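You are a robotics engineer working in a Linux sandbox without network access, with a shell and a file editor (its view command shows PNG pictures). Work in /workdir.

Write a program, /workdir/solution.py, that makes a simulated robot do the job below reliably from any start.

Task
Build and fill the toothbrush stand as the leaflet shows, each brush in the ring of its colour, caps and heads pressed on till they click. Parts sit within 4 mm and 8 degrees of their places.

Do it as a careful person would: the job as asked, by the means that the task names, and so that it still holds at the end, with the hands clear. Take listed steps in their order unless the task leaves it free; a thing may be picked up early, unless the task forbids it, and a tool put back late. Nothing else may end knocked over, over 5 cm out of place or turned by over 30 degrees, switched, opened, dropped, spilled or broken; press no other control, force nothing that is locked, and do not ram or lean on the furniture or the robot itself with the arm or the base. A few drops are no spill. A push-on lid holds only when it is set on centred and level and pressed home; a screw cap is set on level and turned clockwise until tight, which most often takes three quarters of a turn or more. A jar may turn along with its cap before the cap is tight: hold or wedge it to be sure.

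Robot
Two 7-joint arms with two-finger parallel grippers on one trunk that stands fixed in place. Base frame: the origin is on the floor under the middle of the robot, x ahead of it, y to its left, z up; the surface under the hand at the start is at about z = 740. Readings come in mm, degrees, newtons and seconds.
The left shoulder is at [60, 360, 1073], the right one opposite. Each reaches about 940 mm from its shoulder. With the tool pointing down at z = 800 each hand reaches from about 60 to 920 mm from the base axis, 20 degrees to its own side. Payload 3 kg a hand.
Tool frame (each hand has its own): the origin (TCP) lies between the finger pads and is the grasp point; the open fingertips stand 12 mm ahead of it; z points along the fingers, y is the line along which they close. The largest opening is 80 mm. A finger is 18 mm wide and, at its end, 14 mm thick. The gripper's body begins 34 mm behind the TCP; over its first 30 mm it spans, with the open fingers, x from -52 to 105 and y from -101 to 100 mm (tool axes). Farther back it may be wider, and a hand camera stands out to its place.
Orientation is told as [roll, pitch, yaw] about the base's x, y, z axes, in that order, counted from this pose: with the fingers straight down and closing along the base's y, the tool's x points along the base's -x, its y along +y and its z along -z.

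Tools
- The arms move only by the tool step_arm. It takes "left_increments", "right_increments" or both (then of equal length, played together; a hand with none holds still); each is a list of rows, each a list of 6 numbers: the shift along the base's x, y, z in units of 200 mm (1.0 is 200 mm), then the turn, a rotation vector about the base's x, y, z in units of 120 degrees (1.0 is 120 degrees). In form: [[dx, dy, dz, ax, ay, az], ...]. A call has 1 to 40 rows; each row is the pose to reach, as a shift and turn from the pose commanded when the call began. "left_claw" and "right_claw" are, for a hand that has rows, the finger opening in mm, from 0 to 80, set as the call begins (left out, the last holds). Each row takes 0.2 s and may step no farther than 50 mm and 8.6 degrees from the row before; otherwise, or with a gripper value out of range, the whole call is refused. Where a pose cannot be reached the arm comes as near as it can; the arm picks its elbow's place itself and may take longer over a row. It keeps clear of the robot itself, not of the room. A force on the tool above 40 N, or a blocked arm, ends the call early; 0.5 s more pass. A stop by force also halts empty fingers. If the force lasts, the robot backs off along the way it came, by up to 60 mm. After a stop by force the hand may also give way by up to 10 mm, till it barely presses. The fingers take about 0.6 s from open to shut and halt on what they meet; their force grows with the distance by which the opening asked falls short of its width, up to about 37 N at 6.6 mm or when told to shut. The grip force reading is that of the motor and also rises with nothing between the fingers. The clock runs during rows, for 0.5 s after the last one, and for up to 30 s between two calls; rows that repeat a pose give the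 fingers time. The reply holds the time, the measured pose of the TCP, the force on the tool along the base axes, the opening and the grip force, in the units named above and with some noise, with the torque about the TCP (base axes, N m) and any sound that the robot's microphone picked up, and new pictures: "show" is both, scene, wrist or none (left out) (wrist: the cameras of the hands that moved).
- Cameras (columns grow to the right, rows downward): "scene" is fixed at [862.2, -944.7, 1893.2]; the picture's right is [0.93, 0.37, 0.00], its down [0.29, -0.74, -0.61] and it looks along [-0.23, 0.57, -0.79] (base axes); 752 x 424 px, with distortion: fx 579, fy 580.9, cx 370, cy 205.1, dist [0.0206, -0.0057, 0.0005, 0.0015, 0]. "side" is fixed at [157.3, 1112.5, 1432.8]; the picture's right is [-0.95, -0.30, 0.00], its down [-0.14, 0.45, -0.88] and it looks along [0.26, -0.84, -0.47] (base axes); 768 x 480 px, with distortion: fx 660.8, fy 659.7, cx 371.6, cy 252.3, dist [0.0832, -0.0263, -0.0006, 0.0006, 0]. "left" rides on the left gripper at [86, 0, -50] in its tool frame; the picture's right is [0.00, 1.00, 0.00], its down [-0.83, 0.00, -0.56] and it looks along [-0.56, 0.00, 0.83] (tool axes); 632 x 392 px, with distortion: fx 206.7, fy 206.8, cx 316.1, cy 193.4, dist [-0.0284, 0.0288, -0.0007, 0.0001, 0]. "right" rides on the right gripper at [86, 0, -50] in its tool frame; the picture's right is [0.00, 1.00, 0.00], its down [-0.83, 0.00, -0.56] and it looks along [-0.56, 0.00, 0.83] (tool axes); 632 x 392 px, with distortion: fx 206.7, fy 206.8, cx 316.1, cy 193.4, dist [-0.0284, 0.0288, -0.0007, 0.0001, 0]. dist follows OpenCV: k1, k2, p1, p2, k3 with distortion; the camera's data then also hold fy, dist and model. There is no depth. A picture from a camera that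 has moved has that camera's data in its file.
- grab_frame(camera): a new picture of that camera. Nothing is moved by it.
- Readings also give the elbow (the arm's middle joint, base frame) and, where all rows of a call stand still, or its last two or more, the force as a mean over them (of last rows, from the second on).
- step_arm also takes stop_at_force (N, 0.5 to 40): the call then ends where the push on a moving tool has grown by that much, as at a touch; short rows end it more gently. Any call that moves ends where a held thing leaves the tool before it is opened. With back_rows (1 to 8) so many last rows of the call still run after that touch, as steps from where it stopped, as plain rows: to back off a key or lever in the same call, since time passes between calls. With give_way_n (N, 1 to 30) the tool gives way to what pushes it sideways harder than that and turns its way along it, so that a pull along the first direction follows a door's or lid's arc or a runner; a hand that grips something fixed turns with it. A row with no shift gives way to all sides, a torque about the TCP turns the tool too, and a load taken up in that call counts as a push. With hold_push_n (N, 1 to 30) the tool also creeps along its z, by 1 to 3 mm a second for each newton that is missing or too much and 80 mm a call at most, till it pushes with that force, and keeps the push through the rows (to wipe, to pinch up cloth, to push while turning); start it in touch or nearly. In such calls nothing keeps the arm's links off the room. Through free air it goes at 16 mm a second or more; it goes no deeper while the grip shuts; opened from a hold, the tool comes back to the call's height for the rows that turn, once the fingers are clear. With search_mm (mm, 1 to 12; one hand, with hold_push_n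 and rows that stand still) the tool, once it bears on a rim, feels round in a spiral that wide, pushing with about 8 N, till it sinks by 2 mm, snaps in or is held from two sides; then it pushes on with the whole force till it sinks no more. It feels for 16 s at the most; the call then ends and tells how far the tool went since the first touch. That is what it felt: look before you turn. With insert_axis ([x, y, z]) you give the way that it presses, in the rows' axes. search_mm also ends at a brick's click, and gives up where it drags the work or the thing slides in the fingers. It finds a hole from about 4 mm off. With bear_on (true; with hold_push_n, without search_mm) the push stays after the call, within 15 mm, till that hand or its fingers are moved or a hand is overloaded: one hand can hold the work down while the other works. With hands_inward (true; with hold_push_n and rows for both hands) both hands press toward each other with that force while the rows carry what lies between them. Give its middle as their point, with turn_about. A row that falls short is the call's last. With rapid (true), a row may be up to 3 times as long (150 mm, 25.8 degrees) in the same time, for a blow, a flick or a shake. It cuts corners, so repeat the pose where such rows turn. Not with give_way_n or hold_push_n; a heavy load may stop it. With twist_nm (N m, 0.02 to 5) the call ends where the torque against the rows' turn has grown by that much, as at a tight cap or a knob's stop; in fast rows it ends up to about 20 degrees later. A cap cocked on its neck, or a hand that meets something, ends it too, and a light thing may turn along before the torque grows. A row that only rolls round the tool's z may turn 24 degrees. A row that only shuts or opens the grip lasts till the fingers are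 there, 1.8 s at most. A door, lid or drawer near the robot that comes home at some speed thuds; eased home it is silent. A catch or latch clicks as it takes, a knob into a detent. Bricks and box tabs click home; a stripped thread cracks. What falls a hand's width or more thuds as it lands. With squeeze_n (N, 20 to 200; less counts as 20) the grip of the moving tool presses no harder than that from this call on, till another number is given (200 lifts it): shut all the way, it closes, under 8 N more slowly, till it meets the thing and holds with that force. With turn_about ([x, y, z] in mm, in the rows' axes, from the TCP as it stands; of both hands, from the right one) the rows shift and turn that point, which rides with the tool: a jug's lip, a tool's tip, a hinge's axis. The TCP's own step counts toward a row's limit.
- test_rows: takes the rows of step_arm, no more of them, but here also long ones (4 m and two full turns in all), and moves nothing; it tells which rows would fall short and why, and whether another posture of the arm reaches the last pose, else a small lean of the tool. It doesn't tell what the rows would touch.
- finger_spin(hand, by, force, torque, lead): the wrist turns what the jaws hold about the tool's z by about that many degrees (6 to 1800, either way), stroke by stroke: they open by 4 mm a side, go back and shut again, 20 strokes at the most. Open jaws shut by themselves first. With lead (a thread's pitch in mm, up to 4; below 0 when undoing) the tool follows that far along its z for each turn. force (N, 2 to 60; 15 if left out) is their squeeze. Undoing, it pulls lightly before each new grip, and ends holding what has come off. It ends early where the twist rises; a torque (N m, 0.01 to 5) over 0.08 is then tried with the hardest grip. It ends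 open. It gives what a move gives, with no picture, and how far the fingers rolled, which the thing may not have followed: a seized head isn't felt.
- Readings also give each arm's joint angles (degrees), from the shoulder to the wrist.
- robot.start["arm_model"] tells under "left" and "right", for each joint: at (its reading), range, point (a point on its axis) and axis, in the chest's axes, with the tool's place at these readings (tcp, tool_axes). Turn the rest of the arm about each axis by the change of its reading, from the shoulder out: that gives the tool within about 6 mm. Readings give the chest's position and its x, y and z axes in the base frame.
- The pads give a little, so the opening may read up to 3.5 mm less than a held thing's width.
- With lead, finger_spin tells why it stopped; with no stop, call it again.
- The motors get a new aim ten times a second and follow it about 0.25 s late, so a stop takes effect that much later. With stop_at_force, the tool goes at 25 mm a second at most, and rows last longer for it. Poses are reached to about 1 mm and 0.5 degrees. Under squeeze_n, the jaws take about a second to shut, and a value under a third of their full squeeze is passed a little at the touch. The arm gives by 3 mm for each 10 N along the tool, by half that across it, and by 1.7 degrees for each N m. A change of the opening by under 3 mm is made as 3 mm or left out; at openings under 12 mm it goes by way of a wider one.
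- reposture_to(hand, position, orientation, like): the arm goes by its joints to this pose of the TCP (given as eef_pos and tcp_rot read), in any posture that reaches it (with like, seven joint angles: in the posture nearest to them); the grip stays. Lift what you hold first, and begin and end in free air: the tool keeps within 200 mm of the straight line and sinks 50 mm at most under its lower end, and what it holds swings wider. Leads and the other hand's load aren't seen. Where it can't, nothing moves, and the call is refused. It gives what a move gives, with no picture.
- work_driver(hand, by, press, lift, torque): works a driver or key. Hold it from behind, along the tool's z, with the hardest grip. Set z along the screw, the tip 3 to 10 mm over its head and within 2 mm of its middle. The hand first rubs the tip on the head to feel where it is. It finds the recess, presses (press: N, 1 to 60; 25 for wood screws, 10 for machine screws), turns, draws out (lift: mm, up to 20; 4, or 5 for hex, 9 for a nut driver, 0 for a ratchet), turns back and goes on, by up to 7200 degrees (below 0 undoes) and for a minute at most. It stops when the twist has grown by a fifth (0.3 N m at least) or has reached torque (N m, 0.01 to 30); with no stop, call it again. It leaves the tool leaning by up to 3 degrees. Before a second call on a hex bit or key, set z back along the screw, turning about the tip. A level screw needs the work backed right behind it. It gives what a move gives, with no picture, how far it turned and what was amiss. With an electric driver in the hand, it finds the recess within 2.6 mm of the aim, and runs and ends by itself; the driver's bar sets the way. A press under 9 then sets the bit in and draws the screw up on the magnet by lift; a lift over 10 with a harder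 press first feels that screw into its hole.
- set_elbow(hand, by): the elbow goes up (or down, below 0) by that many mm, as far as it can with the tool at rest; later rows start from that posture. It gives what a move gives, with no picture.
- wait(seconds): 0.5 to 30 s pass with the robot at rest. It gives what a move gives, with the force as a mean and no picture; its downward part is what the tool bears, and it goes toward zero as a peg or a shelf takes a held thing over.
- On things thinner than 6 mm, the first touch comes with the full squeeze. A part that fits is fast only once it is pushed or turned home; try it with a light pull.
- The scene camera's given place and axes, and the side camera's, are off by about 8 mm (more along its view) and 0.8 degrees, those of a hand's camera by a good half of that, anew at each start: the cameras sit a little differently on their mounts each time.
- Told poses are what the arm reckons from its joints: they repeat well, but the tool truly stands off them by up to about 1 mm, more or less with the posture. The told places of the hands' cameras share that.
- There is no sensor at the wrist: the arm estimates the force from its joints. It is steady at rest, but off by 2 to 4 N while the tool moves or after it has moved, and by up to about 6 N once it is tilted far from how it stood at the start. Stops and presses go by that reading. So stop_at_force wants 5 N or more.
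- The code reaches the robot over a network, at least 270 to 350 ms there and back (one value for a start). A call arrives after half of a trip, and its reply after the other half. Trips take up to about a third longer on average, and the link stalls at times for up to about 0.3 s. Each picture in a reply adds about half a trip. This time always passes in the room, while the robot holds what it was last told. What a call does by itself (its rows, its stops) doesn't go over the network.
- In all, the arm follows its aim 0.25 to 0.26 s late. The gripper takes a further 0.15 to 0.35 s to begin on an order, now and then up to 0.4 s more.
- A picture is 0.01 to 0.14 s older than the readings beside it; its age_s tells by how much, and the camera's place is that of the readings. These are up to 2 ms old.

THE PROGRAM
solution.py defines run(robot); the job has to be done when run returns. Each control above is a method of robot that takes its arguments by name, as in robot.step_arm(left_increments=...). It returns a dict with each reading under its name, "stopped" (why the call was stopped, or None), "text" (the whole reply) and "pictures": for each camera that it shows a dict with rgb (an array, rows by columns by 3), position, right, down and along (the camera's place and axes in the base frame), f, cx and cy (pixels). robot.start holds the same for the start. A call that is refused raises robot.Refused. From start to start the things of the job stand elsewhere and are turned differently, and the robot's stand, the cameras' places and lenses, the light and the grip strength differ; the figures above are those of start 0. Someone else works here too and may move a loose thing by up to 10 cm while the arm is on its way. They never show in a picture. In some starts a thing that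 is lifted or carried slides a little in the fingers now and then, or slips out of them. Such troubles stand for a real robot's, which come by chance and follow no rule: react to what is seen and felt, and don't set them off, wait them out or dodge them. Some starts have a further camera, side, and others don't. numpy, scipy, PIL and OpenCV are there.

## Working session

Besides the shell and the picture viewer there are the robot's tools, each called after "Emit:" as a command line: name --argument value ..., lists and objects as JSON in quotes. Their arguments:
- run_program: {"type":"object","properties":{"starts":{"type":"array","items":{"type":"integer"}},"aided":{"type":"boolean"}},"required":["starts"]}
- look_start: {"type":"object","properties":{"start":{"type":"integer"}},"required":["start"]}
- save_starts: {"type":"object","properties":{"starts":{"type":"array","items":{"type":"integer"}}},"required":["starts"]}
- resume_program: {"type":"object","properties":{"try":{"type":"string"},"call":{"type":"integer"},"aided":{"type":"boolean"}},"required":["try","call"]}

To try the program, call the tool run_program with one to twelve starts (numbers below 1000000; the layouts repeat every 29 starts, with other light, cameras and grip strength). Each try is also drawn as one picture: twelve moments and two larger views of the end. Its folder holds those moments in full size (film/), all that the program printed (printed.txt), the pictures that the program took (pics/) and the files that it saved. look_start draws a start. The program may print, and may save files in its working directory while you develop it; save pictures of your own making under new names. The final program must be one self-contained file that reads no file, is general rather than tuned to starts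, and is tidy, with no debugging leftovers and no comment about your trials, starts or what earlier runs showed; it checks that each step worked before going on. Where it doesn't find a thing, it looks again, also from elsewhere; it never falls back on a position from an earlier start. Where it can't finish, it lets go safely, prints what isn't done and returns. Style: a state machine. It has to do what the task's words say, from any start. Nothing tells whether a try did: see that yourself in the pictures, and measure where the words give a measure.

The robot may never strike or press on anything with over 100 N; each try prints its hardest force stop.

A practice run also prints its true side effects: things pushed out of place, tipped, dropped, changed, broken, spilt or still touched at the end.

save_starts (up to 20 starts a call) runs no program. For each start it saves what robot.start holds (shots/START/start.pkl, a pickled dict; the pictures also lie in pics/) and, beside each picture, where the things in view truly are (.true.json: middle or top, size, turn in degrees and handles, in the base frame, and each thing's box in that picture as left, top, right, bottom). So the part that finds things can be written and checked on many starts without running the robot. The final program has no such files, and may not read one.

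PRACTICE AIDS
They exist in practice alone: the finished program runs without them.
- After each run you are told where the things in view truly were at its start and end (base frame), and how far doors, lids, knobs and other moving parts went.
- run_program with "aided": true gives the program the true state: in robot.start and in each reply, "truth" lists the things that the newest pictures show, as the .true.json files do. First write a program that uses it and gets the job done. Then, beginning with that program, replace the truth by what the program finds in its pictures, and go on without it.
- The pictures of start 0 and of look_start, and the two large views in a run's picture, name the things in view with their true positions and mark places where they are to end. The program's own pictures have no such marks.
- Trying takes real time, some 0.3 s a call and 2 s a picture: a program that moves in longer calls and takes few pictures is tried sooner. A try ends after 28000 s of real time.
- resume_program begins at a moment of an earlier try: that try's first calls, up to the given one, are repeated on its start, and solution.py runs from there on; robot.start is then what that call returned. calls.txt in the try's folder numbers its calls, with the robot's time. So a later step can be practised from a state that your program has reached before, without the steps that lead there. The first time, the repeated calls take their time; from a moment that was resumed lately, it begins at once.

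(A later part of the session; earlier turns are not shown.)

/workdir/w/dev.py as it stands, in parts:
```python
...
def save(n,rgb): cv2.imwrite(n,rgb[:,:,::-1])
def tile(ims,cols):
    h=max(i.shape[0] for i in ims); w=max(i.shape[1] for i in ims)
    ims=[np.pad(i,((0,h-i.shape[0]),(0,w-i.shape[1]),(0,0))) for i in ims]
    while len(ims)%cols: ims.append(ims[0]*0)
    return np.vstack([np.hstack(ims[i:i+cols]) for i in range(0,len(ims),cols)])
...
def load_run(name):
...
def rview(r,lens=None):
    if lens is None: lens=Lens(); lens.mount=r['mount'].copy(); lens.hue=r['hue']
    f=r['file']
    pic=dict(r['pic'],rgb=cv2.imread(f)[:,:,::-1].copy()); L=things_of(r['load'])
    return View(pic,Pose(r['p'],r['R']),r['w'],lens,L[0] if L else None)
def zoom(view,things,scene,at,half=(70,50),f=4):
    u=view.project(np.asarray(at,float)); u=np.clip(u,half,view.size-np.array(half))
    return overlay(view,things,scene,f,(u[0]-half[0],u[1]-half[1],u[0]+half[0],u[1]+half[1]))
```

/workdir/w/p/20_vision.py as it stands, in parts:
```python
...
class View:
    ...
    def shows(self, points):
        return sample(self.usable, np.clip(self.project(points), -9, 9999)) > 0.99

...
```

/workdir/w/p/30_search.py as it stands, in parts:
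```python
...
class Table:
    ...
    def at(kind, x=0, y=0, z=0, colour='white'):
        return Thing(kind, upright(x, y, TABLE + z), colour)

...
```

```bash
cd /workdir/w && sed -n 331,620p p/60_job*; cat x_drop.py; cat tail.py; cat build.py; cat f.sh; cat st.py
```

```text
        if share <= SURE:
            if self.tries % 3 == 2:
                return self.scan
            part.pose = self.trails.get(part, part.pose) if self.tries % 3 == 0 else part.pose
            return self.find
        self.trails.pop(self.lost.pop(0), None)
        return self.next_step

    # ------------------------------------------------------ states: doing a step

    def next_step(self):
        """Ticks off a part that is in its seat and goes on with what is most urgent."""
        if self.giving_up:
            return self.finish
        if self.lost:
            return self.find
        if self.arm.part:
            return self.carry
        if self.draws:
            return self.draw_near
        for part in self.spare_parts():
            if part in self.clicked or (self.in_seat(part) and not HANDLING[part.kind].clicks):
                part.join(self.base.group)
                part.height, self.placed[self.step] = TABLE + self.step.place[2], part
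                break
        step = next((step for step in STEPS if step not in self.placed), None)
        if step is None:
            return self.inspect if self.inspections < 2 else self.finish
        if step != self.step:
            self.step, self.tries, self.setbacks = step, 0, []
        return self.plan

    def plan(self):
        """Picks the part, the arm and the grip for the present step."""
        self.count_try()
        self.arm.raise_elbow()
        if self.arm.is_twisted:
            self.park()
        for thing in self.base.group:
            thing.level()

        def cost(way):
            yaw = heading(way.part.pose * way.grip.pose)
            return way.cost + 8 * sum(arm is way.arm and abs(wrap(yaw - tried)) < 25 for arm, tried in self.setbacks)

        spare = self.spare_parts()
        parts = [part for part in spare if self.in_seat(part, HANDLING[part.kind].entry)] or spare
        for way in sorted(ways_to_seat(self.arms, parts, self.seat(), self.obstacles, self.table), key=cost):
            pick, place = way.part.pose * way.grip.pose, way.end.pose * way.grip.pose
            self.use(way.arm)
            over = [tool.raised(max(pick.p[2], place.p[2]) + 100 - tool.p[2]) for tool in (pick, place)]
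            if self.arm.can_follow(self.arm.route(over[0], self.obstacles) + [pick] + over + [place]):
                self.way, self.part = way, way.part
                return self.approach
        if length(self.arm.pose.p - self.arm.home.p) < 20:
            raise GiveUp
        self.park()
        return self.plan

    def approach(self):
        """Comes down over the part, measuring it on the way."""
        part, self.views = self.part, []
        for gap in (60, 8):
            tool = part.pose * self.way.grip.pose
            goal = tool.raised(self.headroom(tool) + gap)
            self.views.append(self.arm.move(goal, look=True) if self.views else self.go(goal, True, self.way.opening))
            if not self.track(self.views, part):
                self.lost.append(part)
            self.notice_moves()
            if self.lost:
                return self.next_step
        return self.grasp

    def grasp(self):
        """Lowers the fingers round the part, shuts them and measures how it sits between them."""
        arm, part, over = self.arm, self.part, self.arm.pose
        tool = part.pose * self.way.grip.pose
        arm.move(Pose((*tool.p[:2], over.p[2] - 4), tool.R))
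        arm.feel(tool, 10, 3.5)
        if not arm.stopped:
            self.views.append(arm.look())
            if self.track(self.views[-1:], part) and self.track(self.views, part):
                view = arm.grip(0, look=True)
                if abs(arm.opening - self.way.grip.width) < 5:
                    adjust([view], {part: (0.1, 2, 0.03, 0.3, 0.05, 1)}, self.scene, frame=arm.pose)
                    self.scene.remove(part)
                    part.join([])
                    arm.hold(part)
                    self.misses = self.slides = 0
                    return self.lower if self.clicks and self.in_seat(part, self.entry - 3) else self.carry
                arm.grip(self.way.opening)
        self.setbacks.append((arm, heading(tool)))
        self.lost.append(part)
        arm.move(Pose((*arm.pose.p[:2], over.p[2] + 40), over.R))
        return self.next_step

    def carry(self):
        if self.way.to_seat and crowding(self.tool_for(0), self.way.opening, self.obstacles) == np.inf:
            return self.set_down
        self.views = [self.go(self.tool_for(self.entry + 40), look=True)]
        if self.way.to_seat:
            return self.align
        self.arm.move(self.tool_for(14))
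        return self.lower

    def align(self):
        """Brings the part down towards its counterpart, measuring both on the way."""
        arm = self.arm
        for gap in (24, 9):
            if not self.track_stand():
                return self.next_step
            self.views.append(arm.move(self.tool_for(self.entry + gap), look=True))
            pose = self.slides < 3 and shifted_in_hand(self.views[-2:], self.scene, self.misses > 0)
            if pose and self.part.kind == 'cap':
                if self.tries < 6:
                    return self.set_down
            elif pose:
                self.part.pose, arm.in_hand = pose, arm.pose.inverse() * pose
                self.slides += 1
                return self.carry
        return self.insert if self.track_stand() else self.next_step

    def insert(self):
        """Brings the part to rest just over the way in, as often as it takes to be exact."""
        arm, goal, error = self.arm, self.tool_for(self.entry + 2), np.zeros(3)
        for allowed in (0.35, 0.4, 0.45, 0.55, 0.7):
            aim = goal.shifted(error / 2)
            poses = [aim.shifted((2.5, 2.5, 5))] + [aim.raised(height) for height in (4, 3, 2, 1, 0)]
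            arm.call(poses, stop_at_force=12)
            if arm.stopped or arm.pose.p[2] > aim.p[2] + 2:
                return self.missed
            error = (self.part.pose.p - self.target().p) * (1, 1, 0)
            if length(error) < allowed:
                break
        return self.lower

    def lower(self):
        """Lowers the part till it bears on something, and a little harder if it sticks on its way in."""
        arm = self.arm
        arm.feel(arm.pose.raised(-self.height() - (7 if self.way.to_seat else 13)), 8, 1.2 if self.entry < 30 else 2.0)
        if not self.way.to_seat:
            return self.release
        if self.clicks:
            return self.press if self.height() < self.entry - 2.5 else self.missed
        if 2.5 < self.height() < self.entry - 0.8:
            arm.feel(arm.pose.raised(-self.height() - 9), 15, 1.2)
        return self.release if self.height() < min(self.entry, 10) - 3.5 else self.missed

    def missed(self):
        """The part stands on a rim: by turns it is measured anew and feels for the way in."""
        arm, height = self.arm, self.height()
        self.misses, self.slides = self.misses + 1, 0
        if self.misses > MOST_MISSES:
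            return self.set_down
        if self.misses % 2 == 0:
            arm.call([arm.pose] * 3, hold_push_n=10, search_mm=3, insert_axis=[0, 0, -1])
            if self.height() < height - 1.8:
                return self.lower
        self.views = [arm.move(arm.pose.raised(self.entry + 40 - self.height()), look=True, step=15)]
        return self.align

    def press(self):
        """Presses a cap or a head on till it clicks."""
        for force, depth in ((26, 14), (34, 24)):
            if not self.arm.heard_click:
                self.arm.feel(self.arm.pose.raised(-max(0, self.height()) - depth), force, 1.0)
        return self.release

    def push_home(self):
        """Presses with shut fingertips on a cap that sits on its pin but has not clicked."""
        arm, top = self.arm, self.part.pose.apply((0, 0, self.part.skeleton[:, 2].max()))
        axes = arm.pose.R
        tool = Pose(top - axes @ (FINGER_HALF_WIDTH * np.clip(-12 * axes[2, 0], -1, 1), 0, FINGER_TIP), axes)
        arm.grip(0)
        arm.move(tool.raised(20), tool.raised(6), step=15)
        arm.feel(tool.raised(-22), 32, 1.0)
        if arm.heard_click or length(arm.pose.p - tool.p) < 4:
            self.clicked.add(self.part)
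        arm.move(tool.raised(50), step=15)
        return self.next_step

    def set_down(self):
        """Chooses a bare place for the held part, so that it can be taken anew."""
        arm, part = self.arm, self.part
        self.count_try()
        arm.move(arm.pose.raised(np.clip(self.entry + 40 - self.height(), 0, 120)), step=15)
        grip = Grip(arm.in_hand.inverse(), self.way.grip.width, 0)
        ends = table_ends(part, free_spots(part, [arm], self.obstacles, self.table), self.obstacles, self.table)
        for way in best(transfers([arm], part, [grip], ends, self.obstacles), count=40):
            if arm.can_follow(arm.route(way.end.pose * grip.pose, self.obstacles)):
                self.way = way
                return self.carry
        raise GiveUp

    def release(self):
        arm, part, target = self.arm, self.part, self.target()
        if self.clicks and arm.heard_click:
            self.clicked.add(part)
        arm.grip(self.way.opening)
        part.pose, part.height = target, None
        self.scene.append(part)
        return self.verify

    def verify(self):
        """Draws the hand off the part and checks where the part has stayed."""
        arm, part = self.arm, self.part
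        over = arm.pose.raised(self.headroom(arm.pose))
        self.views = [arm.move(over.raised(gap), look=True, step=15) for gap in (6, 50)]
        self.notice_moves()
        if not self.way.to_seat:
            part.pose = part.pose.raised(TABLE - part.points[:, 2].min())
            if part.origin.lean < TOPPLED and self.track(self.views, part, STANDING) \
                    and belief(self.views, part, self.scene) > SURE:
                part.height = TABLE
                return self.next_step
            self.lost.insert(0, part)
            return self.finish if self.giving_up else self.examine
        self.track_stand()
        part.pose = self.target()
        if part not in self.clicked:
            if not self.track(self.views, part, LET_GO):
                self.lost.append(part)
            elif part.kind == 'cap' and self.in_seat(part, 4):
                return self.push_home
        return self.next_step

    def inspect(self):
        """Looks round the finished stand and takes up again any step whose part has left it."""
        self.inspections += 1
        self.views = self.look_at(self.base, 330, (5, -12, 5))
        if self.track_stand():
            for step, part in list(self.placed.items()):
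                if part not in self.clicked and quality(self.views, part, self.scene)[1] > 40 \
                        and coverage(self.views, part, self.scene) < 0.2:
                    del self.placed[step]
                    self.step, self.tries = step, 0
                    self.lost.append(part)
        return self.next_step if self.lost else self.finish

    # ----------------------------------------------------------- states: trouble

    def slipped(self):
        """The part has fallen out of the fingers."""
        part = self.part
        part.pose, part.height = upright(*part.centre[:2], TABLE, part.pose.yaw), None
        self.scene.append(part)
        self.lost.insert(0, part)
        self.arm.move(self.arm.pose.raised(60), claw=self.way.opening)
        self.robot.wait(seconds=3)
        return self.next_step

    def back_off(self):
        """The arm was held up: it gets out of there and tries again."""
        arm = self.arm
        if arm.part and self.clicks and arm.heard_click:
            return self.release
        self.setbacks.append((arm, heading(arm.pose)))
        with contextlib.suppress(Blocked, self.robot.Refused):
            arm.move(arm.way_out(self.obstacles))
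            arm.raise_elbow()
        self.count_try()
        if not self.first_pose:
            return self.refine if self.base in self.scene else self.survey
        return self.set_down if arm.part else self.next_step

    def give_up(self):
        """Sets down what the hand holds, or failing that lowers it on to whatever is under it."""
        arm, first = self.arm, not self.giving_up
        self.giving_up, self.tries = True, 0
        if arm.part and first:
            return self.set_down
        if arm.part:
            with contextlib.suppress(Slipped, Blocked, self.robot.Refused):
                arm.feel(arm.pose.raised(TABLE - 5 - arm.part.points[:, 2].min()), 8, 4.0)
                arm.grip(self.way.opening)
                arm.move(arm.pose.raised(120))
        return self.finish

    def finish(self):
        """Takes the hand away and tells what is not done."""
        try:
            self.go(self.arm.home)
        except (Slipped, Blocked, self.robot.Refused):
            print('A hand could not be taken back to its place.')
        missing = [str(Thing(step.kind, Pose(), step.colour)) for step in STEPS if step not in self.placed]
        print(f'Not done: {", ".join(missing)}.' if missing else 'The stand is built and filled.')


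def run(robot):
    Job(robot).run()

# ======================= experiment: let parts fall on purpose
_carry = Job.carry
def carry(self):
    if 'drops' not in _G:
        rng = np.random.default_rng(int(abs(sum(self.robot.start['left_eef_pos']) * 10)) + SEED)
        kinds = ['head'] + list(rng.choice(KINDS, NDROP - 1, replace=False))
        _G['drops'] = {rng.choice([i for i, s in enumerate(STEPS) if s.kind == k]): rng.uniform(0.15, 0.9) for k in kinds}
    i = STEPS.index(self.step)
    if i in _G['drops'] and self.way.to_seat:
        f = _G['drops'].pop(i); arm = self.arm
        poses = sum(arm.through(arm.route(self.tool_for(self.entry + 40), self.obstacles), 32, 7.8), [])
        poses = poses[:max(2, int(f * len(poses)))]
        arm.move(*poses[1::3], poses[-1])
        _log('   DROP', self.part, self.part.pose.p); print(f"DROP #{_G['n']} {self.part}", end='; ')
        arm.call([arm.pose.shifted((poses[-1].p - poses[-2].p) * 0.3)] * 2, claw=min(80, arm.opening + 6))
        arm.part = None
        raise Slipped
    return _carry(self)
Job.carry = carry
KINDS = ['board', 'shelf', 'cap', 'handle', 'timer', 'dispenser', 'cup']; NDROP = 3; SEED = 0


# ======================= development wrapper
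import pickle as _pk, time as _tm, traceback as _tb
np.set_printoptions(suppress=True, linewidth=200, precision=1)
_LOG = []; _G = dict(n=0, t=0, job=None, truth=[], views=[])
def _log(*a):
    with open('log.txt', 'a') as f: print(*a, file=f)
def _ps(P): return f'{P.p} y{P.yaw:.1f} l{P.lean:.1f}'
def _snap(j):
    return [(t.kind, t.colour, t.pose.p.copy(), t.pose.R.copy()) for t in j.scene]
_call = Arm.call
def _c(self, poses, look=False, claw=None, **o):
    goal = poses[-1]
    try: r = _call(self, poses, look, claw, **o)
    except Slipped:
        _log('   SLIPPED', self.pose.p, self.opening, self.stopped); raise
    _log(f"   #{_G['n']} t{r['t']:.0f} {self.name[0]} n{len(poses)} {self.pose.p} h{heading(self.pose):.0f}/{180-self.pose.lean:.0f} e{self.pose.p-goal.p} {length(to_vector(self.pose.R@goal.R.T)):.1f} F{r[self.name+'_wrist_force']} w{self.opening} q3:{self.joints[2]:.0f}",
         o or '', r.get('heard') or '', (self.stopped or '')[15:(260 if 'search_mm' in o else 75)], 'LOOK' if look else '')
    if look:
        v = r['view']; v.n = _G['n']; v.rec = dict(n=_G['n'], hand=self.name, pic={k: x for k, x in r['pictures'][self.name].items() if k != 'rgb'}, p=self.pose.p, R=self.pose.R, w=self.opening, state=_G.get('state'), truth=r.get('truth'),
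            mount=self.lens.mount.copy(), hue=self.lens.hue, scene=_snap(_G['job']), q=r[self.name + '_joint angles'], load=[(t.kind, t.colour, t.pose.p.copy(), t.pose.R.copy()) for t in v.load])
        _G['views'].append(v.rec)
    return r
Arm.call = _c
_cf = Arm.can_follow
def _cf2(self, goals):
    r = _cf(self, goals)
    if not r: _log('   cannot follow', self.name, goals[-1].p, round(heading(goals[-1])), _G['last'].get('text', '')[:300].replace('\n', ' | '))
    return r
Arm.can_follow = _cf2
_adjust = adjust
def adjust(views, freedoms, scene, *a, **k):
    old = {t: t.pose for t in freedoms}
    _adjust(views, freedoms, scene, *a, **k)
    if k.get('calibrate'): _log('  calib', [(x.name, np.round(x.lens.mount, 2).tolist()) for x in _G['job'].arms])
    elif not _G.get('quiet'):
        for t in freedoms:
            q = quality(views, t, scene); ax = views[-1].tool.R
            _log(f'  fit {t} v{len(views)} d(tool){np.round((t.pose.p-old[t].p)@ax,2).tolist()} r{to_vector(t.pose.R@old[t].R.T)@ax} -> {_ps(t.pose)} q{q[0]:.2f}/{q[1]} c{coverage(views,t,scene):.2f}')
_search = search
def search(views, thing, *a, **k):
    q = _G.get('quiet'); _G['quiet'] = True; t0 = _tm.process_time()
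    try: r = _search(views, thing, *a, **k)
    finally: _G['quiet'] = q
    _log(f'  search {thing} {r[0]:.2f} {_ps(r[1])} {_tm.process_time()-t0:.1f}s'); return r
def _quiet(f, tell):
    def g(*a, **k):
        q = _G.get('quiet'); _G['quiet'] = True; t0 = _tm.process_time()
        try: r = f(*a, **k)
        finally: _G['quiet'] = q
        tell(r, *a); return r
    return g
def _tell_shift(r, views, *a):
    if r:
        l = views[-1].load[0].pose; ax = stance(heading(views[-1].tool)); _log(f'  SHIFT {(r.p-l.p)@ax} r{to_vector(r.R@l.R.T)@ax}'); print(f"shift #{_G['n']} {views[-1].load[0].kind}", end='; ')
shifted_in_hand = _quiet(shifted_in_hand, _tell_shift)
locate = _quiet(locate, lambda r, v, t, *a: _log(f'  locate {t} {r[0]:.2f} {_ps(r[1])}'))
orient = _quiet(orient, lambda r, v, t, S: _log(f'  orient {t} {_ps(t.pose)} centre {t.centre} axis {np.round(t.pose.R[:,2],2).tolist()} b{belief(v,t,S):.2f}'))
_STATES = [n for n, f in vars(Job).items() if callable(f) and n not in ('run', '__init__') and f.__code__.co_firstlineno >= Job.survey.__code__.co_firstlineno and f.__code__.co_argcount == 1]
def _wrap(name, f):
    def g(self):
        _G['state'] = name
        extra = ''
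        if name == 'approach': w = self.way; extra = f'{w.part} {w.arm.name} cost {w.cost:.1f} spin {w.end.spin} end {w.end.pose.p} tilt {180-(w.part.pose*w.grip.pose).lean:.0f}>{180-(w.end.pose*w.grip.pose).lean:.0f}'
        if name in ('press', 'release', 'missed', 'lower'): extra = f'height {self.height():.1f} err(tool) {(self.part.pose.p-self.target().p)@stance(heading(self.arm.pose))} heard {self.arm.heard_click}'
        if name in ('find', 'examine'): extra = f'{self.lost[0]} {_ps(self.lost[0].pose)}'
        if name == 'insert': extra = f'target {_ps(self.target())}'
        _log(f"== {name} #{_G['n']} {self.step and (self.step.kind, self.step.colour, self.step.place[0])} {extra}")
        if name in ('missed', 'find', 'scan', 'slipped', 'back_off', 'give_up', 'set_down') or (name == 'plan' and self.tries): print(name, f"#{_G['n']}", self.step and self.step.kind, extra[:12], end='; ')
        if name in ('plan', 'find', 'slipped', 'inspect', 'carry'): _save(self, name)
        return f(self)
    g.__name__ = name
    return g
def _save(j, name):
    import io, os
    class P(_pk.Pickler):
        def persistent_id(s, o):
            if o is j.robot: return 'robot'
            if isinstance(o, View): return 'view'
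            if isinstance(o, type) and o.__name__ in globals() and o.__module__ == Job.__module__: return 'class:' + o.__name__
    os.makedirs('states', exist_ok=True)
    with open(f"states/{_G['n']:04d}_{name}.pkl", 'wb') as f: P(f).dump(vars(j))
def _load(path, robot):
    class U(_pk.Unpickler):
        def persistent_load(s, i): return robot if i == 'robot' else None if i == 'view' else globals()[i[6:]]
    return U(open(path, 'rb')).load()
for _n in _STATES: setattr(Job, _n, _wrap(_n, getattr(Job, _n)))
class _Robot:
    def __init__(s, r): s._r = r
    def __getattr__(s, k):
        f = getattr(s._r, k)
        if k in ('start', 'Refused'): return f
        def g(**kw):
            _G['n'] += 1
            try: _G['last'] = r = f(**kw)
            except s._r.Refused as e: _log('   REFUSED', k, e); raise
            return r
        return g
def run(robot):
    t0 = _tm.process_time(); robot = _Robot(robot)
    if RESUME:
        j = Job.__new__(Job); j.__dict__.update(_load(RESUME, robot)); j.views = []
        _G['n'] = int(RESUME.split('/')[-1][:4]); j.survey = getattr(j, RESUME.split('/')[-1][5:-4])
        for a in j.arms: a.read(robot.start)
    else: j = Job(robot)
    _G['job'] = j
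    try: j.run()
    except Exception: _log(_tb.format_exc()); print(_tb.format_exc()[-600:])
    finally:
        _pk.dump(_G['views'], open('views.pkl', 'wb')); print(f"| placed {len(j.placed)} calls {_G['n']} cpu {_tm.process_time()-t0:.0f}")
import glob,sys
s=''.join(open(f).read() for f in sorted(glob.glob('/workdir/w/p/*.py')))
if 'final' not in sys.argv:
    r=[a for a in sys.argv[1:] if a.endswith('.pkl')]
    s+=open('/workdir/w/tail.py').read()+f'\nRESUME = {r[0] if r else None!r}\n'
    for a in sys.argv[1:]:
        if a.endswith('.py'): s+=open(a).read()
compile(s,'solution.py','exec'); open('/workdir/solution.py','w').write(s); print(len(s.splitlines()),'lines')
f () 
{ 
    awk -v a="$2" -v b="$3" '{ if (match($0,/#[0-9]+/)) n=substr($0,RSTART+1,RLENGTH-1)+0; if (n>=a && n<=b) print }' runs/$1/log.txt | cut -c1-${4:-200}
}
from dev import *
import dev, geo
class FakeRobot:
    Refused=Exception
def load_state(run,name):
    import glob
    path=sorted(glob.glob(f'/workdir/runs/{run}/states/{name}*'))[0]
    class U(pickle.Unpickler):
        def persistent_load(s,i): return FakeRobot if i=='robot' else None if i=='view' else getattr(dev,i[6:])
    j=Job.__new__(Job); j.__dict__.update(U(open(path,'rb')).load()); return j
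```

```bash
cd /workdir && . w/f.sh; f 033_start420 320 335 220; echo ......; f 033_start420 436 450 220; echo .....; f 033_start422 372 384 220; cat w/s6.py
```

```text
   #321 t865 r n24 [ 485.  -351.4  863.8] h0/20 e[ 0.4  0.1 -0. ] 0.2 F[0.1, 0.3, 0.7] w79.6 q3:-60    LOOK
   #324 t871 r n14 [ 466.3 -335.2  864. ] h-80/5 e[-0.3  0.8  0.3] 0.2 F[0.3, 0.3, 0.7] w79.6 q3:-35    LOOK
  search orange head 0.04 [ 478.8 -322.6  736.5] y5.4 l9.3 0.3s
  search orange head 0.00 [  0.   0. 758.] y0.0 l0.0 0.2s
  search orange head 0.00 [  0.   0. 816.] y0.0 l0.0 0.2s
  search orange head 0.49 [ 479.8 -304.2  747.6] y-109.9 l90.0 0.3s
  search orange head 0.00 [  0.    0.  765.6] y0.0 l90.0 0.2s
  search orange head 0.00 [  0.    0.  823.6] y0.0 l90.0 0.2s
  locate orange head 0.91 [ 480.5 -304.6  747.3] y-12.2 l86.9
  orient orange head [ 480.5 -304.6  747.3] y-12.1 l86.6 centre [ 469.9 -351.3  746. ] axis [-0.22, -0.97, 0.06] b0.91
== next_step #324 ('head', 'orange', 78.0) 
== plan #324 ('head', 'orange', 78.0) 
== approach #326 ('head', 'orange', 78.0) orange head right cost 9.1 spin None end [360.  25. 740.] tilt 27>60
   #327 t906 r n24 [ 473.6 -337.   832.5] h77/27 e[ 0.3 -0.7 -0.5] 0.3 F[-0.1, -0.1, 2.2] w23.5 q3:16    LOOK
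  fit orange head v1 d(tool)[-0.96, 0.32, 1.15] r[-0.1 -0.9  0.2] -> [ 480.5 -303.2  746.7] y-12.4 l87.6 q0.91/158 c0.57
   #328 t907 r n3 [ 472.7 -334.4  780.9] h77/28 e[-0.5  0.7  0.7] 0.5 F[0.0, 0.1, 1.0] w23.5 q3:14    LOOK
  fit orange head v2 d(tool)[0.56, -0.18, -1.02] r[0.1 0.4 0.1] -> [ 480.5 -304.2  747.4] y-12.5 l87.2 q0.90/322 c0.38
== grasp #328 ('head', 'orange', 78.0) 
   #329 t909 r n1 [ 474.1 -335.9  777.1] h77/28 e[1.  0.1 0.2] 0.1 F[0.7, -1.2, 1.3] w23.5 q3:14    
   #330 t911 r n6 [ 472.5 -336.4  757.2] h76/28 e[-0.6 -0.4 -0.5] 0.5 F[1.0, -0.5, 0.8] w23.5 q3:14 {'stop_at_force': 10}   
   #331 t912 r n1 [ 472.5 -336.3  757.2] h77/28 e[0.  0.1 0. ] 0.2 F[0.7, -0.6, 0.6] w23.5 q3:14    LOOK
  fit orange head v1 d(tool)[0.8, -0.02, -0.13] r[ 0.9 -0.   0.1] -> [ 480.3 -304.9  747.1] y-12.3 l87.2 q0.75/110 c0.18
  fit orange head v3 d(tool)[-0.98, 0.1, 0.46] r[-0.5  0.  -0.4] -> [ 480.5 -303.8  747.1] y-11.9 l87.2 q0.87/422 c0.32
   #332 t914 r n2 [ 472.8 -338.5  761.6] h77/28 e[ 0.3 -2.2  4.4] 0.1 F[0.3, -0.5, 1.0] w5.9 q3:14   1 (right hand): the force on the tool passed its limit at 60 LOOK
   #333 t915 r n2 [ 473.8 -339.2  761.5] h77/28 e[ 1.  -0.7 -0.1] 0.1 F[0.2, 0.3, 1.4] w23.8 q3:14    
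   #334 t917 r n2 [ 472.4 -338.8  820.7] h77/27 e[-1.4  0.4 -0.2] 0.6 F[0.1, 0.2, 0.5] w23.8 q3:12    
== next_step #334 ('head', 'orange', 78.0) 
== find #334 ('head', 'orange', 78.0) orange head [ 480.5 -303.8  747.1] y-11.9 l87.2
......
   #436 t1264 r n22 [ 539.  -695.2 1035.8] h-7/1 e[-0.3 -0.3  0.3] 0.2 F[-0.1, 0.0, -0.2] w80.0 q3:4    
   #437 t1265 r n5 [ 540.4 -740.1 1059.7] h-30/0 e[ 0.4 -0.1 -0.3] 0.2 F[1.1, 0.2, 0.2] w80.0 q3:1    
== approach #438 ('head', 'orange', 78.0) orange head left cost 13.2 spin None end [360.  265.  740.4] tilt 27>57
   #439 t1273 l n30 [ 485.9 -363.2  832.8] h-102/27 e[-0.1 -0.8 -0.4] 0.2 F[-1.9, -0.3, -1.8] w24.1 q3:21    LOOK
  fit orange head v1 d(tool)[-0.38, 1.05, 2.57] r[ 0.   0.9 -0. ] -> [ 480.  -395.9  745.5] y124.0 l86.3 q0.77/165 c0.33
   #440 t1275 l n3 [ 486.4 -364.3  780.5] h-102/26 e[-0.3 -0.   0.6] 0.4 F[0.3, 0.5, -1.4] w24.1 q3:20    LOOK
  fit orange head v2 d(tool)[0.76, 0.15, -1.78] r[-0.1  0.6 -0.1] -> [ 480.5 -394.5  746.8] y124.1 l85.7 q0.77/333 c0.19
== grasp #440 ('head', 'orange', 78.0) 
   #441 t1276 l n1 [ 487.5 -363.5  776.8] h-102/25 e[ 0.4 -0.5  0.3] 0.4 F[0.0, 0.8, -1.4] w24.1 q3:20    
   #442 t1278 l n6 [ 486.8 -363.1  758.2] h-102/26 e[-0.3 -0.1  0.3] 0.2 F[-2.0, 0.3, -0.8] w24.1 q3:20 {'stop_at_force': 10}   
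   #443 t1279 l n1 [ 486.9 -362.9  757.9] h-102/26 e[ 0.1  0.2 -0.3] 0.0 F[-2.3, 0.2, -0.9] w24.1 q3:20    LOOK
  fit orange head v1 d(tool)[-1.49, -0.1, 0.68] r[-0.3 -0.1  0.6] -> [ 480.  -396.1  746.8] y123.1 l85.8 q0.71/146 c0.10
  fit orange head v3 d(tool)[1.64, 0.07, -0.89] r[ 0.2  0.3 -0.4] -> [ 480.5 -394.3  746.9] y123.8 l85.5 q0.75/477 c0.14
   #444 t1281 l n2 [ 488.2 -363.4  761.6] h-102/26 e[ 1.3 -0.5  3.7] 0.3 F[-0.5, -1.3, 3.1] w6.1 q3:20    LOOK
   #445 t1284 l n2 [ 488.1 -363.3  761.5] h-102/26 e[-0.1  0.1 -0.1] 0.1 F[-1.7, -1.4, -1.9] w24.1 q3:20    
   #446 t1285 l n2 [ 486.4 -362.2  815.7] h-102/26 e[-1.7  1.1 -4.8] 0.5 F[-2.8, 0.8, -1.2] w24.1 q3:21    
== next_step #446 ('head', 'orange', 78.0) 
== find #446 ('head', 'orange', 78.0) orange head [ 480.5 -394.3  746.9] y123.8 l85.5
   #447 t1293 l n31 [ 540.6  739.8 1061. ] h30/0 e[ 0.6 -0.2  1. ] 0.3 F[-1.8, -1.2, -1.3] w24.1 q3:-22    
   #449 t1296 r n12 [ 480.2 -343.4  982.1] h-20/20 e[-0. -0.  0.] 0.2 F[0.3, -0.6, 1.7] w80.0 q3:17    LOOK
.....
   #372 t1031 r n21 [ 518.6 -663.1 1015.2] h17/3 e[ 0.2 -0.5 -0.3] 0.4 F[0.0, 0.8, -3.0] w79.9 q3:-23    
   #373 t1033 r n8 [ 539.9 -739.6 1060. ] h-30/0 e[-0.1  0.4  0. ] 0.5 F[1.0, 0.0, -2.1] w79.9 q3:-27    
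== approach #374 ('head', 'orange', 78.0) orange head left cost 21.3 spin None end [ 440.  -160.   740.4] tilt 33>60
   #375 t1041 l n30 [ 411.1 -395.8  833.9] h-10/33 e[ 0.3 -0.2 -0.1] 0.2 F[-0.1, -0.6, -0.5] w24.1 q3:28    LOOK
  fit orange head v1 d(tool)[-0.17, 0.58, 0.12] r[-0.4 -0.6  0. ] -> [ 437.6 -400.   749.4] y88.0 l96.7 q0.93/203 c0.48
   #376 t1043 l n3 [ 411.  -395.2  782. ] h-11/34 e[ 0. -0. -0.] 0.2 F[-0.4, -0.4, 0.2] w24.1 q3:26    LOOK
  fit orange head v2 d(tool)[-0.22, 0.03, -0.2] r[-0.4 -0.5  0.2] -> [ 437.6 -400.   749.7] y87.5 l97.2 q0.86/395 c0.29
== grasp #376 ('head', 'orange', 78.0) 
   #377 t1044 l n1 [ 411.3 -395.2  777.9] h-11/34 e[ 0.3  0.  -0.1] 0.4 F[-0.4, 0.1, -0.4] w24.1 q3:25    
   #378 t1046 l n6 [ 411.  -395.1  758.1] h-10/34 e[0.  0.1 0.2] 0.1 F[-1.8, -0.4, 0.4] w24.1 q3:24 {'stop_at_force': 10}   
   #379 t1047 l n1 [ 411.  -395.1  758.3] h-10/34 e[0.  0.  0.2] 0.0 F[-1.9, -0.3, 0.4] w24.1 q3:24    LOOK
  fit orange head v1 d(tool)[2.9, -0.21, -1.25] r[ 1.3  1.3 -0. ] -> [ 434.6 -399.6  749.1] y88.1 l95.8 q0.61/103 c0.10
  fit orange head v3 d(tool)[-2.34, 0.15, 0.93] r[-0.5 -0.4 -0.2] -> [ 437.  -399.9  749.6] y88.2 l96.2 q0.83/506 c0.30
   #380 t1049 l n2 [ 410.5 -395.6  759.7] h-10/34 e[-0.5 -0.5  1.4] 0.1 F[-2.4, -1.2, 3.4] w6.1 q3:24    LOOK
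   #381 t1050 l n2 [ 410.6 -395.6  757.9] h-10/34 e[ 0.1  0.  -1.8] 0.0 F[-0.6, -0.2, -0.8] w24.5 q3:24    
   #382 t1052 l n2 [ 410.4 -394.5  820.7] h-11/34 e[-0.2  1.1 -1.3] 0.2 F[-1.0, -0.3, -0.9] w24.5 q3:29    
== next_step #382 ('head', 'orange', 78.0) 
== find #382 ('head', 'orange', 78.0) orange head [ 437.  -399.9  749.6] y88.2 l96.2
   #383 t1059 l n31 [ 540.1  739.7 1061.5] h30/0 e[ 0.1 -0.3  1.5] 0.2 F[-0.8, 0.0, -0.9] w24.5 q3:-18    
from dev import *
ims=[]
for a in sys.argv[1:]:
    run,ns=a.split(':'); R=load_run(run)
    for n in map(int,ns.split(',')):
        v=rview(R[n]); im=np.clip(v.image[170:330,216:416]*1.5,0,255).astype(np.uint8); im=cv2.resize(im,None,fx=2,fy=2,interpolation=cv2.INTER_CUBIC); cv2.putText(im,f"{n}",(4,20),0,.7,(255,255,0),2); ims.append(im)
save('a.png',tile(ims,3))
```

```bash
cd /workdir/w && python3 s6.py 033_start420:331,332,443,444 033_start422:379,380
```

```text
(no output)
```

View /workdir/w/a.png

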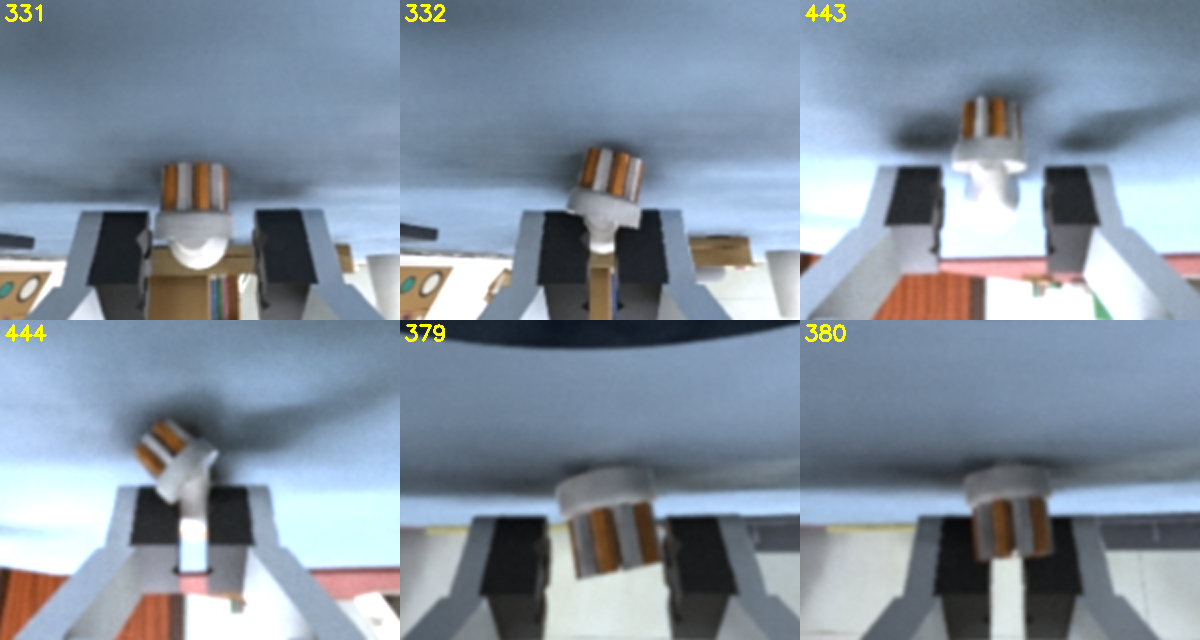

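```bash
cd /workdir && . w/f.sh; grep -n "DROP\|^== find\|^== scan\|^== examine\|locate" runs/033_start418/log.txt | cut -c1-170 | tail -40; cat w/s5.py; cat w/dev.py
```

```text
64:   DROP board [497.5 289.  784.5]
69:== find #46 ('board', 'white', -122) board [497.6 289.  740. ] y101.7 l0.0
82:  locate board 0.94 [497.9 289.1 744.2] y102.5 l0.4
83:== examine #52 ('board', 'white', -122) board [497.9 289.1 744.2] y102.5 l0.4
97:  locate board 0.93 [497.8 288.8 744.8] y101.8 l0.0
469:   DROP pink head [563.1 -49.3 900.5]
474:== find #228 ('head', 'pink', -78.0) pink head [557.6 -40.2 740. ] y-87.5 l0.0
484:  locate pink head 0.00 [557.6 -40.2 740. ] y-87.5 l0.0
485:== scan #234 ('head', 'pink', -78.0) 
506:  locate pink head 0.21 [ 973.2 -351.4  727.8] y-16.0 l16.5
507:== find #248 ('head', 'pink', -78.0) pink head [ 973.2 -351.4  727.8] y-16.0 l16.5
515:  locate pink head 0.27 [ 982.5 -349.8  741.5] y4.1 l21.2
516:== examine #250 ('head', 'pink', -78.0) pink head [ 982.5 -349.8  741.5] y4.1 l21.2
528:    share, pose = locate(self.views, thing, self.scene, *self.table.window(thing.centre, reach), hints)
533:  File "solution.py", line 793, in locate
from dev import *
R=load_run(sys.argv[1]); ims=[]
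for n in map(int,sys.argv[2].split(',')):
    r=R[n]; v=rview(r); S=things_of(r['scene']); ks=sys.argv[3].split(',') if len(sys.argv)>3 else []
    im=overlay(v,[t for t in S+v.load if t.kind in ks],S,2,(116,0,516,392),1.4); cv2.putText(im,f"{n}",(4,20),0,.7,(255,255,0),2); ims.append(im)
save('a.png',tile(ims,2))
import glob, pickle, sys, time
for _f in sorted(glob.glob('/workdir/w/p/*.py')): exec(compile(open(_f).read(),_f,'exec'))
np.set_printoptions(suppress=True,linewidth=200,precision=2)
def rpy(r): return Rotation.from_euler('xyz',r,degrees=True).as_matrix()@np.diag([-1.,1,-1])
def lenses(M=None):
    L={h:Lens() for h in('left','right')}
    for h in M or (): L[h].mount=M[h].copy()
    return L
def mkview(d,mounts): return View(d['pic'],Pose(d['pos'],rpy(d['rot'])),d.get('w',80),mounts[d['hand']])
KN={'bamboo base':'base','brush shelf':'shelf','pin cap':'cap','rinsing cup':'cup','sand timer':'timer','side board':'board','toothpaste dispenser':'dispenser'}
def from_truth(T,fixtures=True):
    S=[]
    for t in T:
        n=t['name']; col='white'
        if n in KN: k=KN[n]
        else: col,_,k=n.split()
        S.append(Thing(k,upright(t['centre'][0],t['centre'][1],t['foot_top_z'][0],t['yaw']),col))
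    if fixtures:
        B=[t for t in S if t.kind=='board']
        if len(B)==2: S.append(Thing('holder',upright(*(B[0].pose.p+B[1].pose.p)[:2]/2,740,B[0].pose.yaw)))
        for t in [t for t in S if t.kind=='shelf']: S.append(Thing('rest',upright(*t.pose.p[:2],740,t.pose.yaw)))
        H={t.colour:t for t in S if t.kind=='handle'}
        if len(H)==4:
            d=H['blue'].pose.p-H['green'].pose.p; yaw=np.degrees(np.arctan2(d[1],d[0])); c=np.mean([t.pose.p for t in H.values()],0)
            P=upright(c[0],c[1],740,yaw)*Pose((0,-20,0)); S=[t for t in S if t.kind!='head']; S.append(Thing('rack',P))
            for x,col in zip((-75,-25,25,75),('blue','pink','orange','green')): S.append(Thing('head',P*Pose((x,-29,6)),col))
    return S
def overlay(view,things,scene,f=3,crop=None,gain=1.25):
    im=np.clip(view.image*gain*(0.6+0.4*view.usable[...,None]),0,255).astype(np.uint8)
    im=cv2.resize(im,None,fx=f,fy=f,interpolation=cv2.INTER_CUBIC)
    for t in things:
        e=Edges(view,t,scene)
        if not len(e.points): continue
        for u,ok in zip(e.placed()[1],e.matched()):
            c=tuple(int(v) for v in np.round((u+.5)*f-.5)); cv2.circle(im,c,1,(0,255,0) if ok else (255,0,0),-1)
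    if crop is not None: im=im[max(0,int(crop[1]*f)):int(crop[3]*f),max(0,int(crop[0]*f)):int(crop[2]*f)]
    return im
def save(n,rgb): cv2.imwrite(n,rgb[:,:,::-1])
def tile(ims,cols):
    h=max(i.shape[0] for i in ims); w=max(i.shape[1] for i in ims)
    ims=[np.pad(i,((0,h-i.shape[0]),(0,w-i.shape[1]),(0,0))) for i in ims]
    while len(ims)%cols: ims.append(ims[0]*0)
    return np.vstack([np.hstack(ims[i:i+cols]) for i in range(0,len(ims),cols)])
def run_data(s):
    D=pickle.load(open(f'/workdir/runs/008_start{s}/D.pkl','rb')); T={}
    for d in D:
        if d['tag']=='survey':
            for t in d['truth']: T[(t['name'],tuple(t['centre']))]=t
    return D,list(T.values())
def things_of(rows):
    return [Thing(k,Pose(p,R),c) for k,c,p,R in rows]
def load_run(name):
    import os
    d=glob.glob(f'/workdir/runs/{name}*')[0]; R=pickle.load(open(d+'/views.pkl','rb')); out={}
    F=sorted((f for f in glob.glob(d+'/pics/*.png') if '/000_' not in f),key=lambda f:int(os.path.basename(f).split('_')[0]))
    import json
    J=[json.load(open(f[:-4]+'.json')) for f in F]; i=0
    for r in R:
        for k in range(i,len(F)):
            if np.abs(np.array(J[k]['position'])-np.array(r['pic']['position'])).max()<0.06: i=k+1; r['file']=F[k]; out[r['n']]=r; break
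    return out
def rview(r,lens=None):
    if lens is None: lens=Lens(); lens.mount=r['mount'].copy(); lens.hue=r['hue']
    f=r['file']
    pic=dict(r['pic'],rgb=cv2.imread(f)[:,:,::-1].copy()); L=things_of(r['load'])
    return View(pic,Pose(r['p'],r['R']),r['w'],lens,L[0] if L else None)
def zoom(view,things,scene,at,half=(70,50),f=4):
    u=view.project(np.asarray(at,float)); u=np.clip(u,half,view.size-np.array(half))
    return overlay(view,things,scene,f,(u[0]-half[0],u[1]-half[1],u[0]+half[0],u[1]+half[1]))
```

```bash
cd /workdir && . w/f.sh; f 033_start418 226 236 170; cd w; cat > s7.py <<'E'
from dev import *
R=load_run(sys.argv[1]); at=np.array(list(map(float,sys.argv[3].split(',')))); ims=[]
a,b=map(int,sys.argv[2].split(','))
for n in range(a,b+1):
    if n not in R: continue
    r=R[n]; v=rview(r)
    if not v.shows(at[None])[0]: continue
    im=zoom(v,[],[],at,(50,40),4).copy(); cv2.putText(im,f"{n}",(4,20),0,.7,(255,255,0),2); ims.append(im)
save('a.png',tile(ims[:12],4))
E
python3 s7.py 033_start418 228,248 593,-40,758
```

```text
   #226 t588 r n2 [562.3 -40.6 937.6] h53/0 e[-1.  -0.   0.2] 0.4 F[-0.9, -3.0, -1.6] w16.0 q3:29    
== slipped #226 ('head', 'pink', -78.0) 
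   #227 t589 r n2 [562.2 -39.8 998.1] h53/0 e[-0.1  0.8  0.5] 0.1 F[-0.6, -0.8, -1.4] w32.0 q3:31  thud, thud  
== next_step #228 ('head', 'pink', -78.0) 
== find #228 ('head', 'pink', -78.0) pink head [557.6 -40.2 740. ] y-87.5 l0.0
   #230 t596 r n6 [ 546.9  -53.  1022.4] h60/20 e[ 0.4 -0.6  0.2] 0.2 F[-0.7, -2.8, 1.0] w79.9 q3:30    LOOK
   #232 t600 r n14 [ 483.8  -14.7 1010.3] h-20/5 e[-0.   0.4 -0.3] 0.4 F[-0.6, -1.5, 0.6] w79.9 q3:26    LOOK
   #234 t606 r n24 [ 564.1  -49.6 1022.4] h140/20 e[ 0.1 -0.3  0.2] 0.3 F[-0.7, -0.1, 0.2] w79.9 q3:33    LOOK
  search pink head 0.00 [  0.   0. 740.] y0.0 l0.0 0.2s
  search pink head 0.00 [  0.   0. 758.] y0.0 l0.0 0.2s
  search pink head 0.00 [  0.   0. 816.] y0.0 l0.0 0.1s
  search pink head 0.00 [  0.    0.  747.6] y0.0 l90.0 0.2s
  search pink head 0.00 [  0.    0.  765.6] y0.0 l90.0 0.2s
  search pink head 0.00 [  0.    0.  823.6] y0.0 l90.0 0.2s
  locate pink head 0.00 [557.6 -40.2 740. ] y-87.5 l0.0
== scan #234 ('head', 'pink', -78.0) 
   #235 t611 l n1 [ 539.8  740.2 1089.9] h30/0 e[-0.4  0.2 -0.1] 0.1 F[-1.6, -0.6, -1.3] w79.9 q3:-14    
   #236 t612 r n2 [ 564.   -49.3 1089.3] h140/20 e[-0.1  0.3 -0.7] 0.1 F[-3.2, -0.4, -2.5] w79.9 q3:34    
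```

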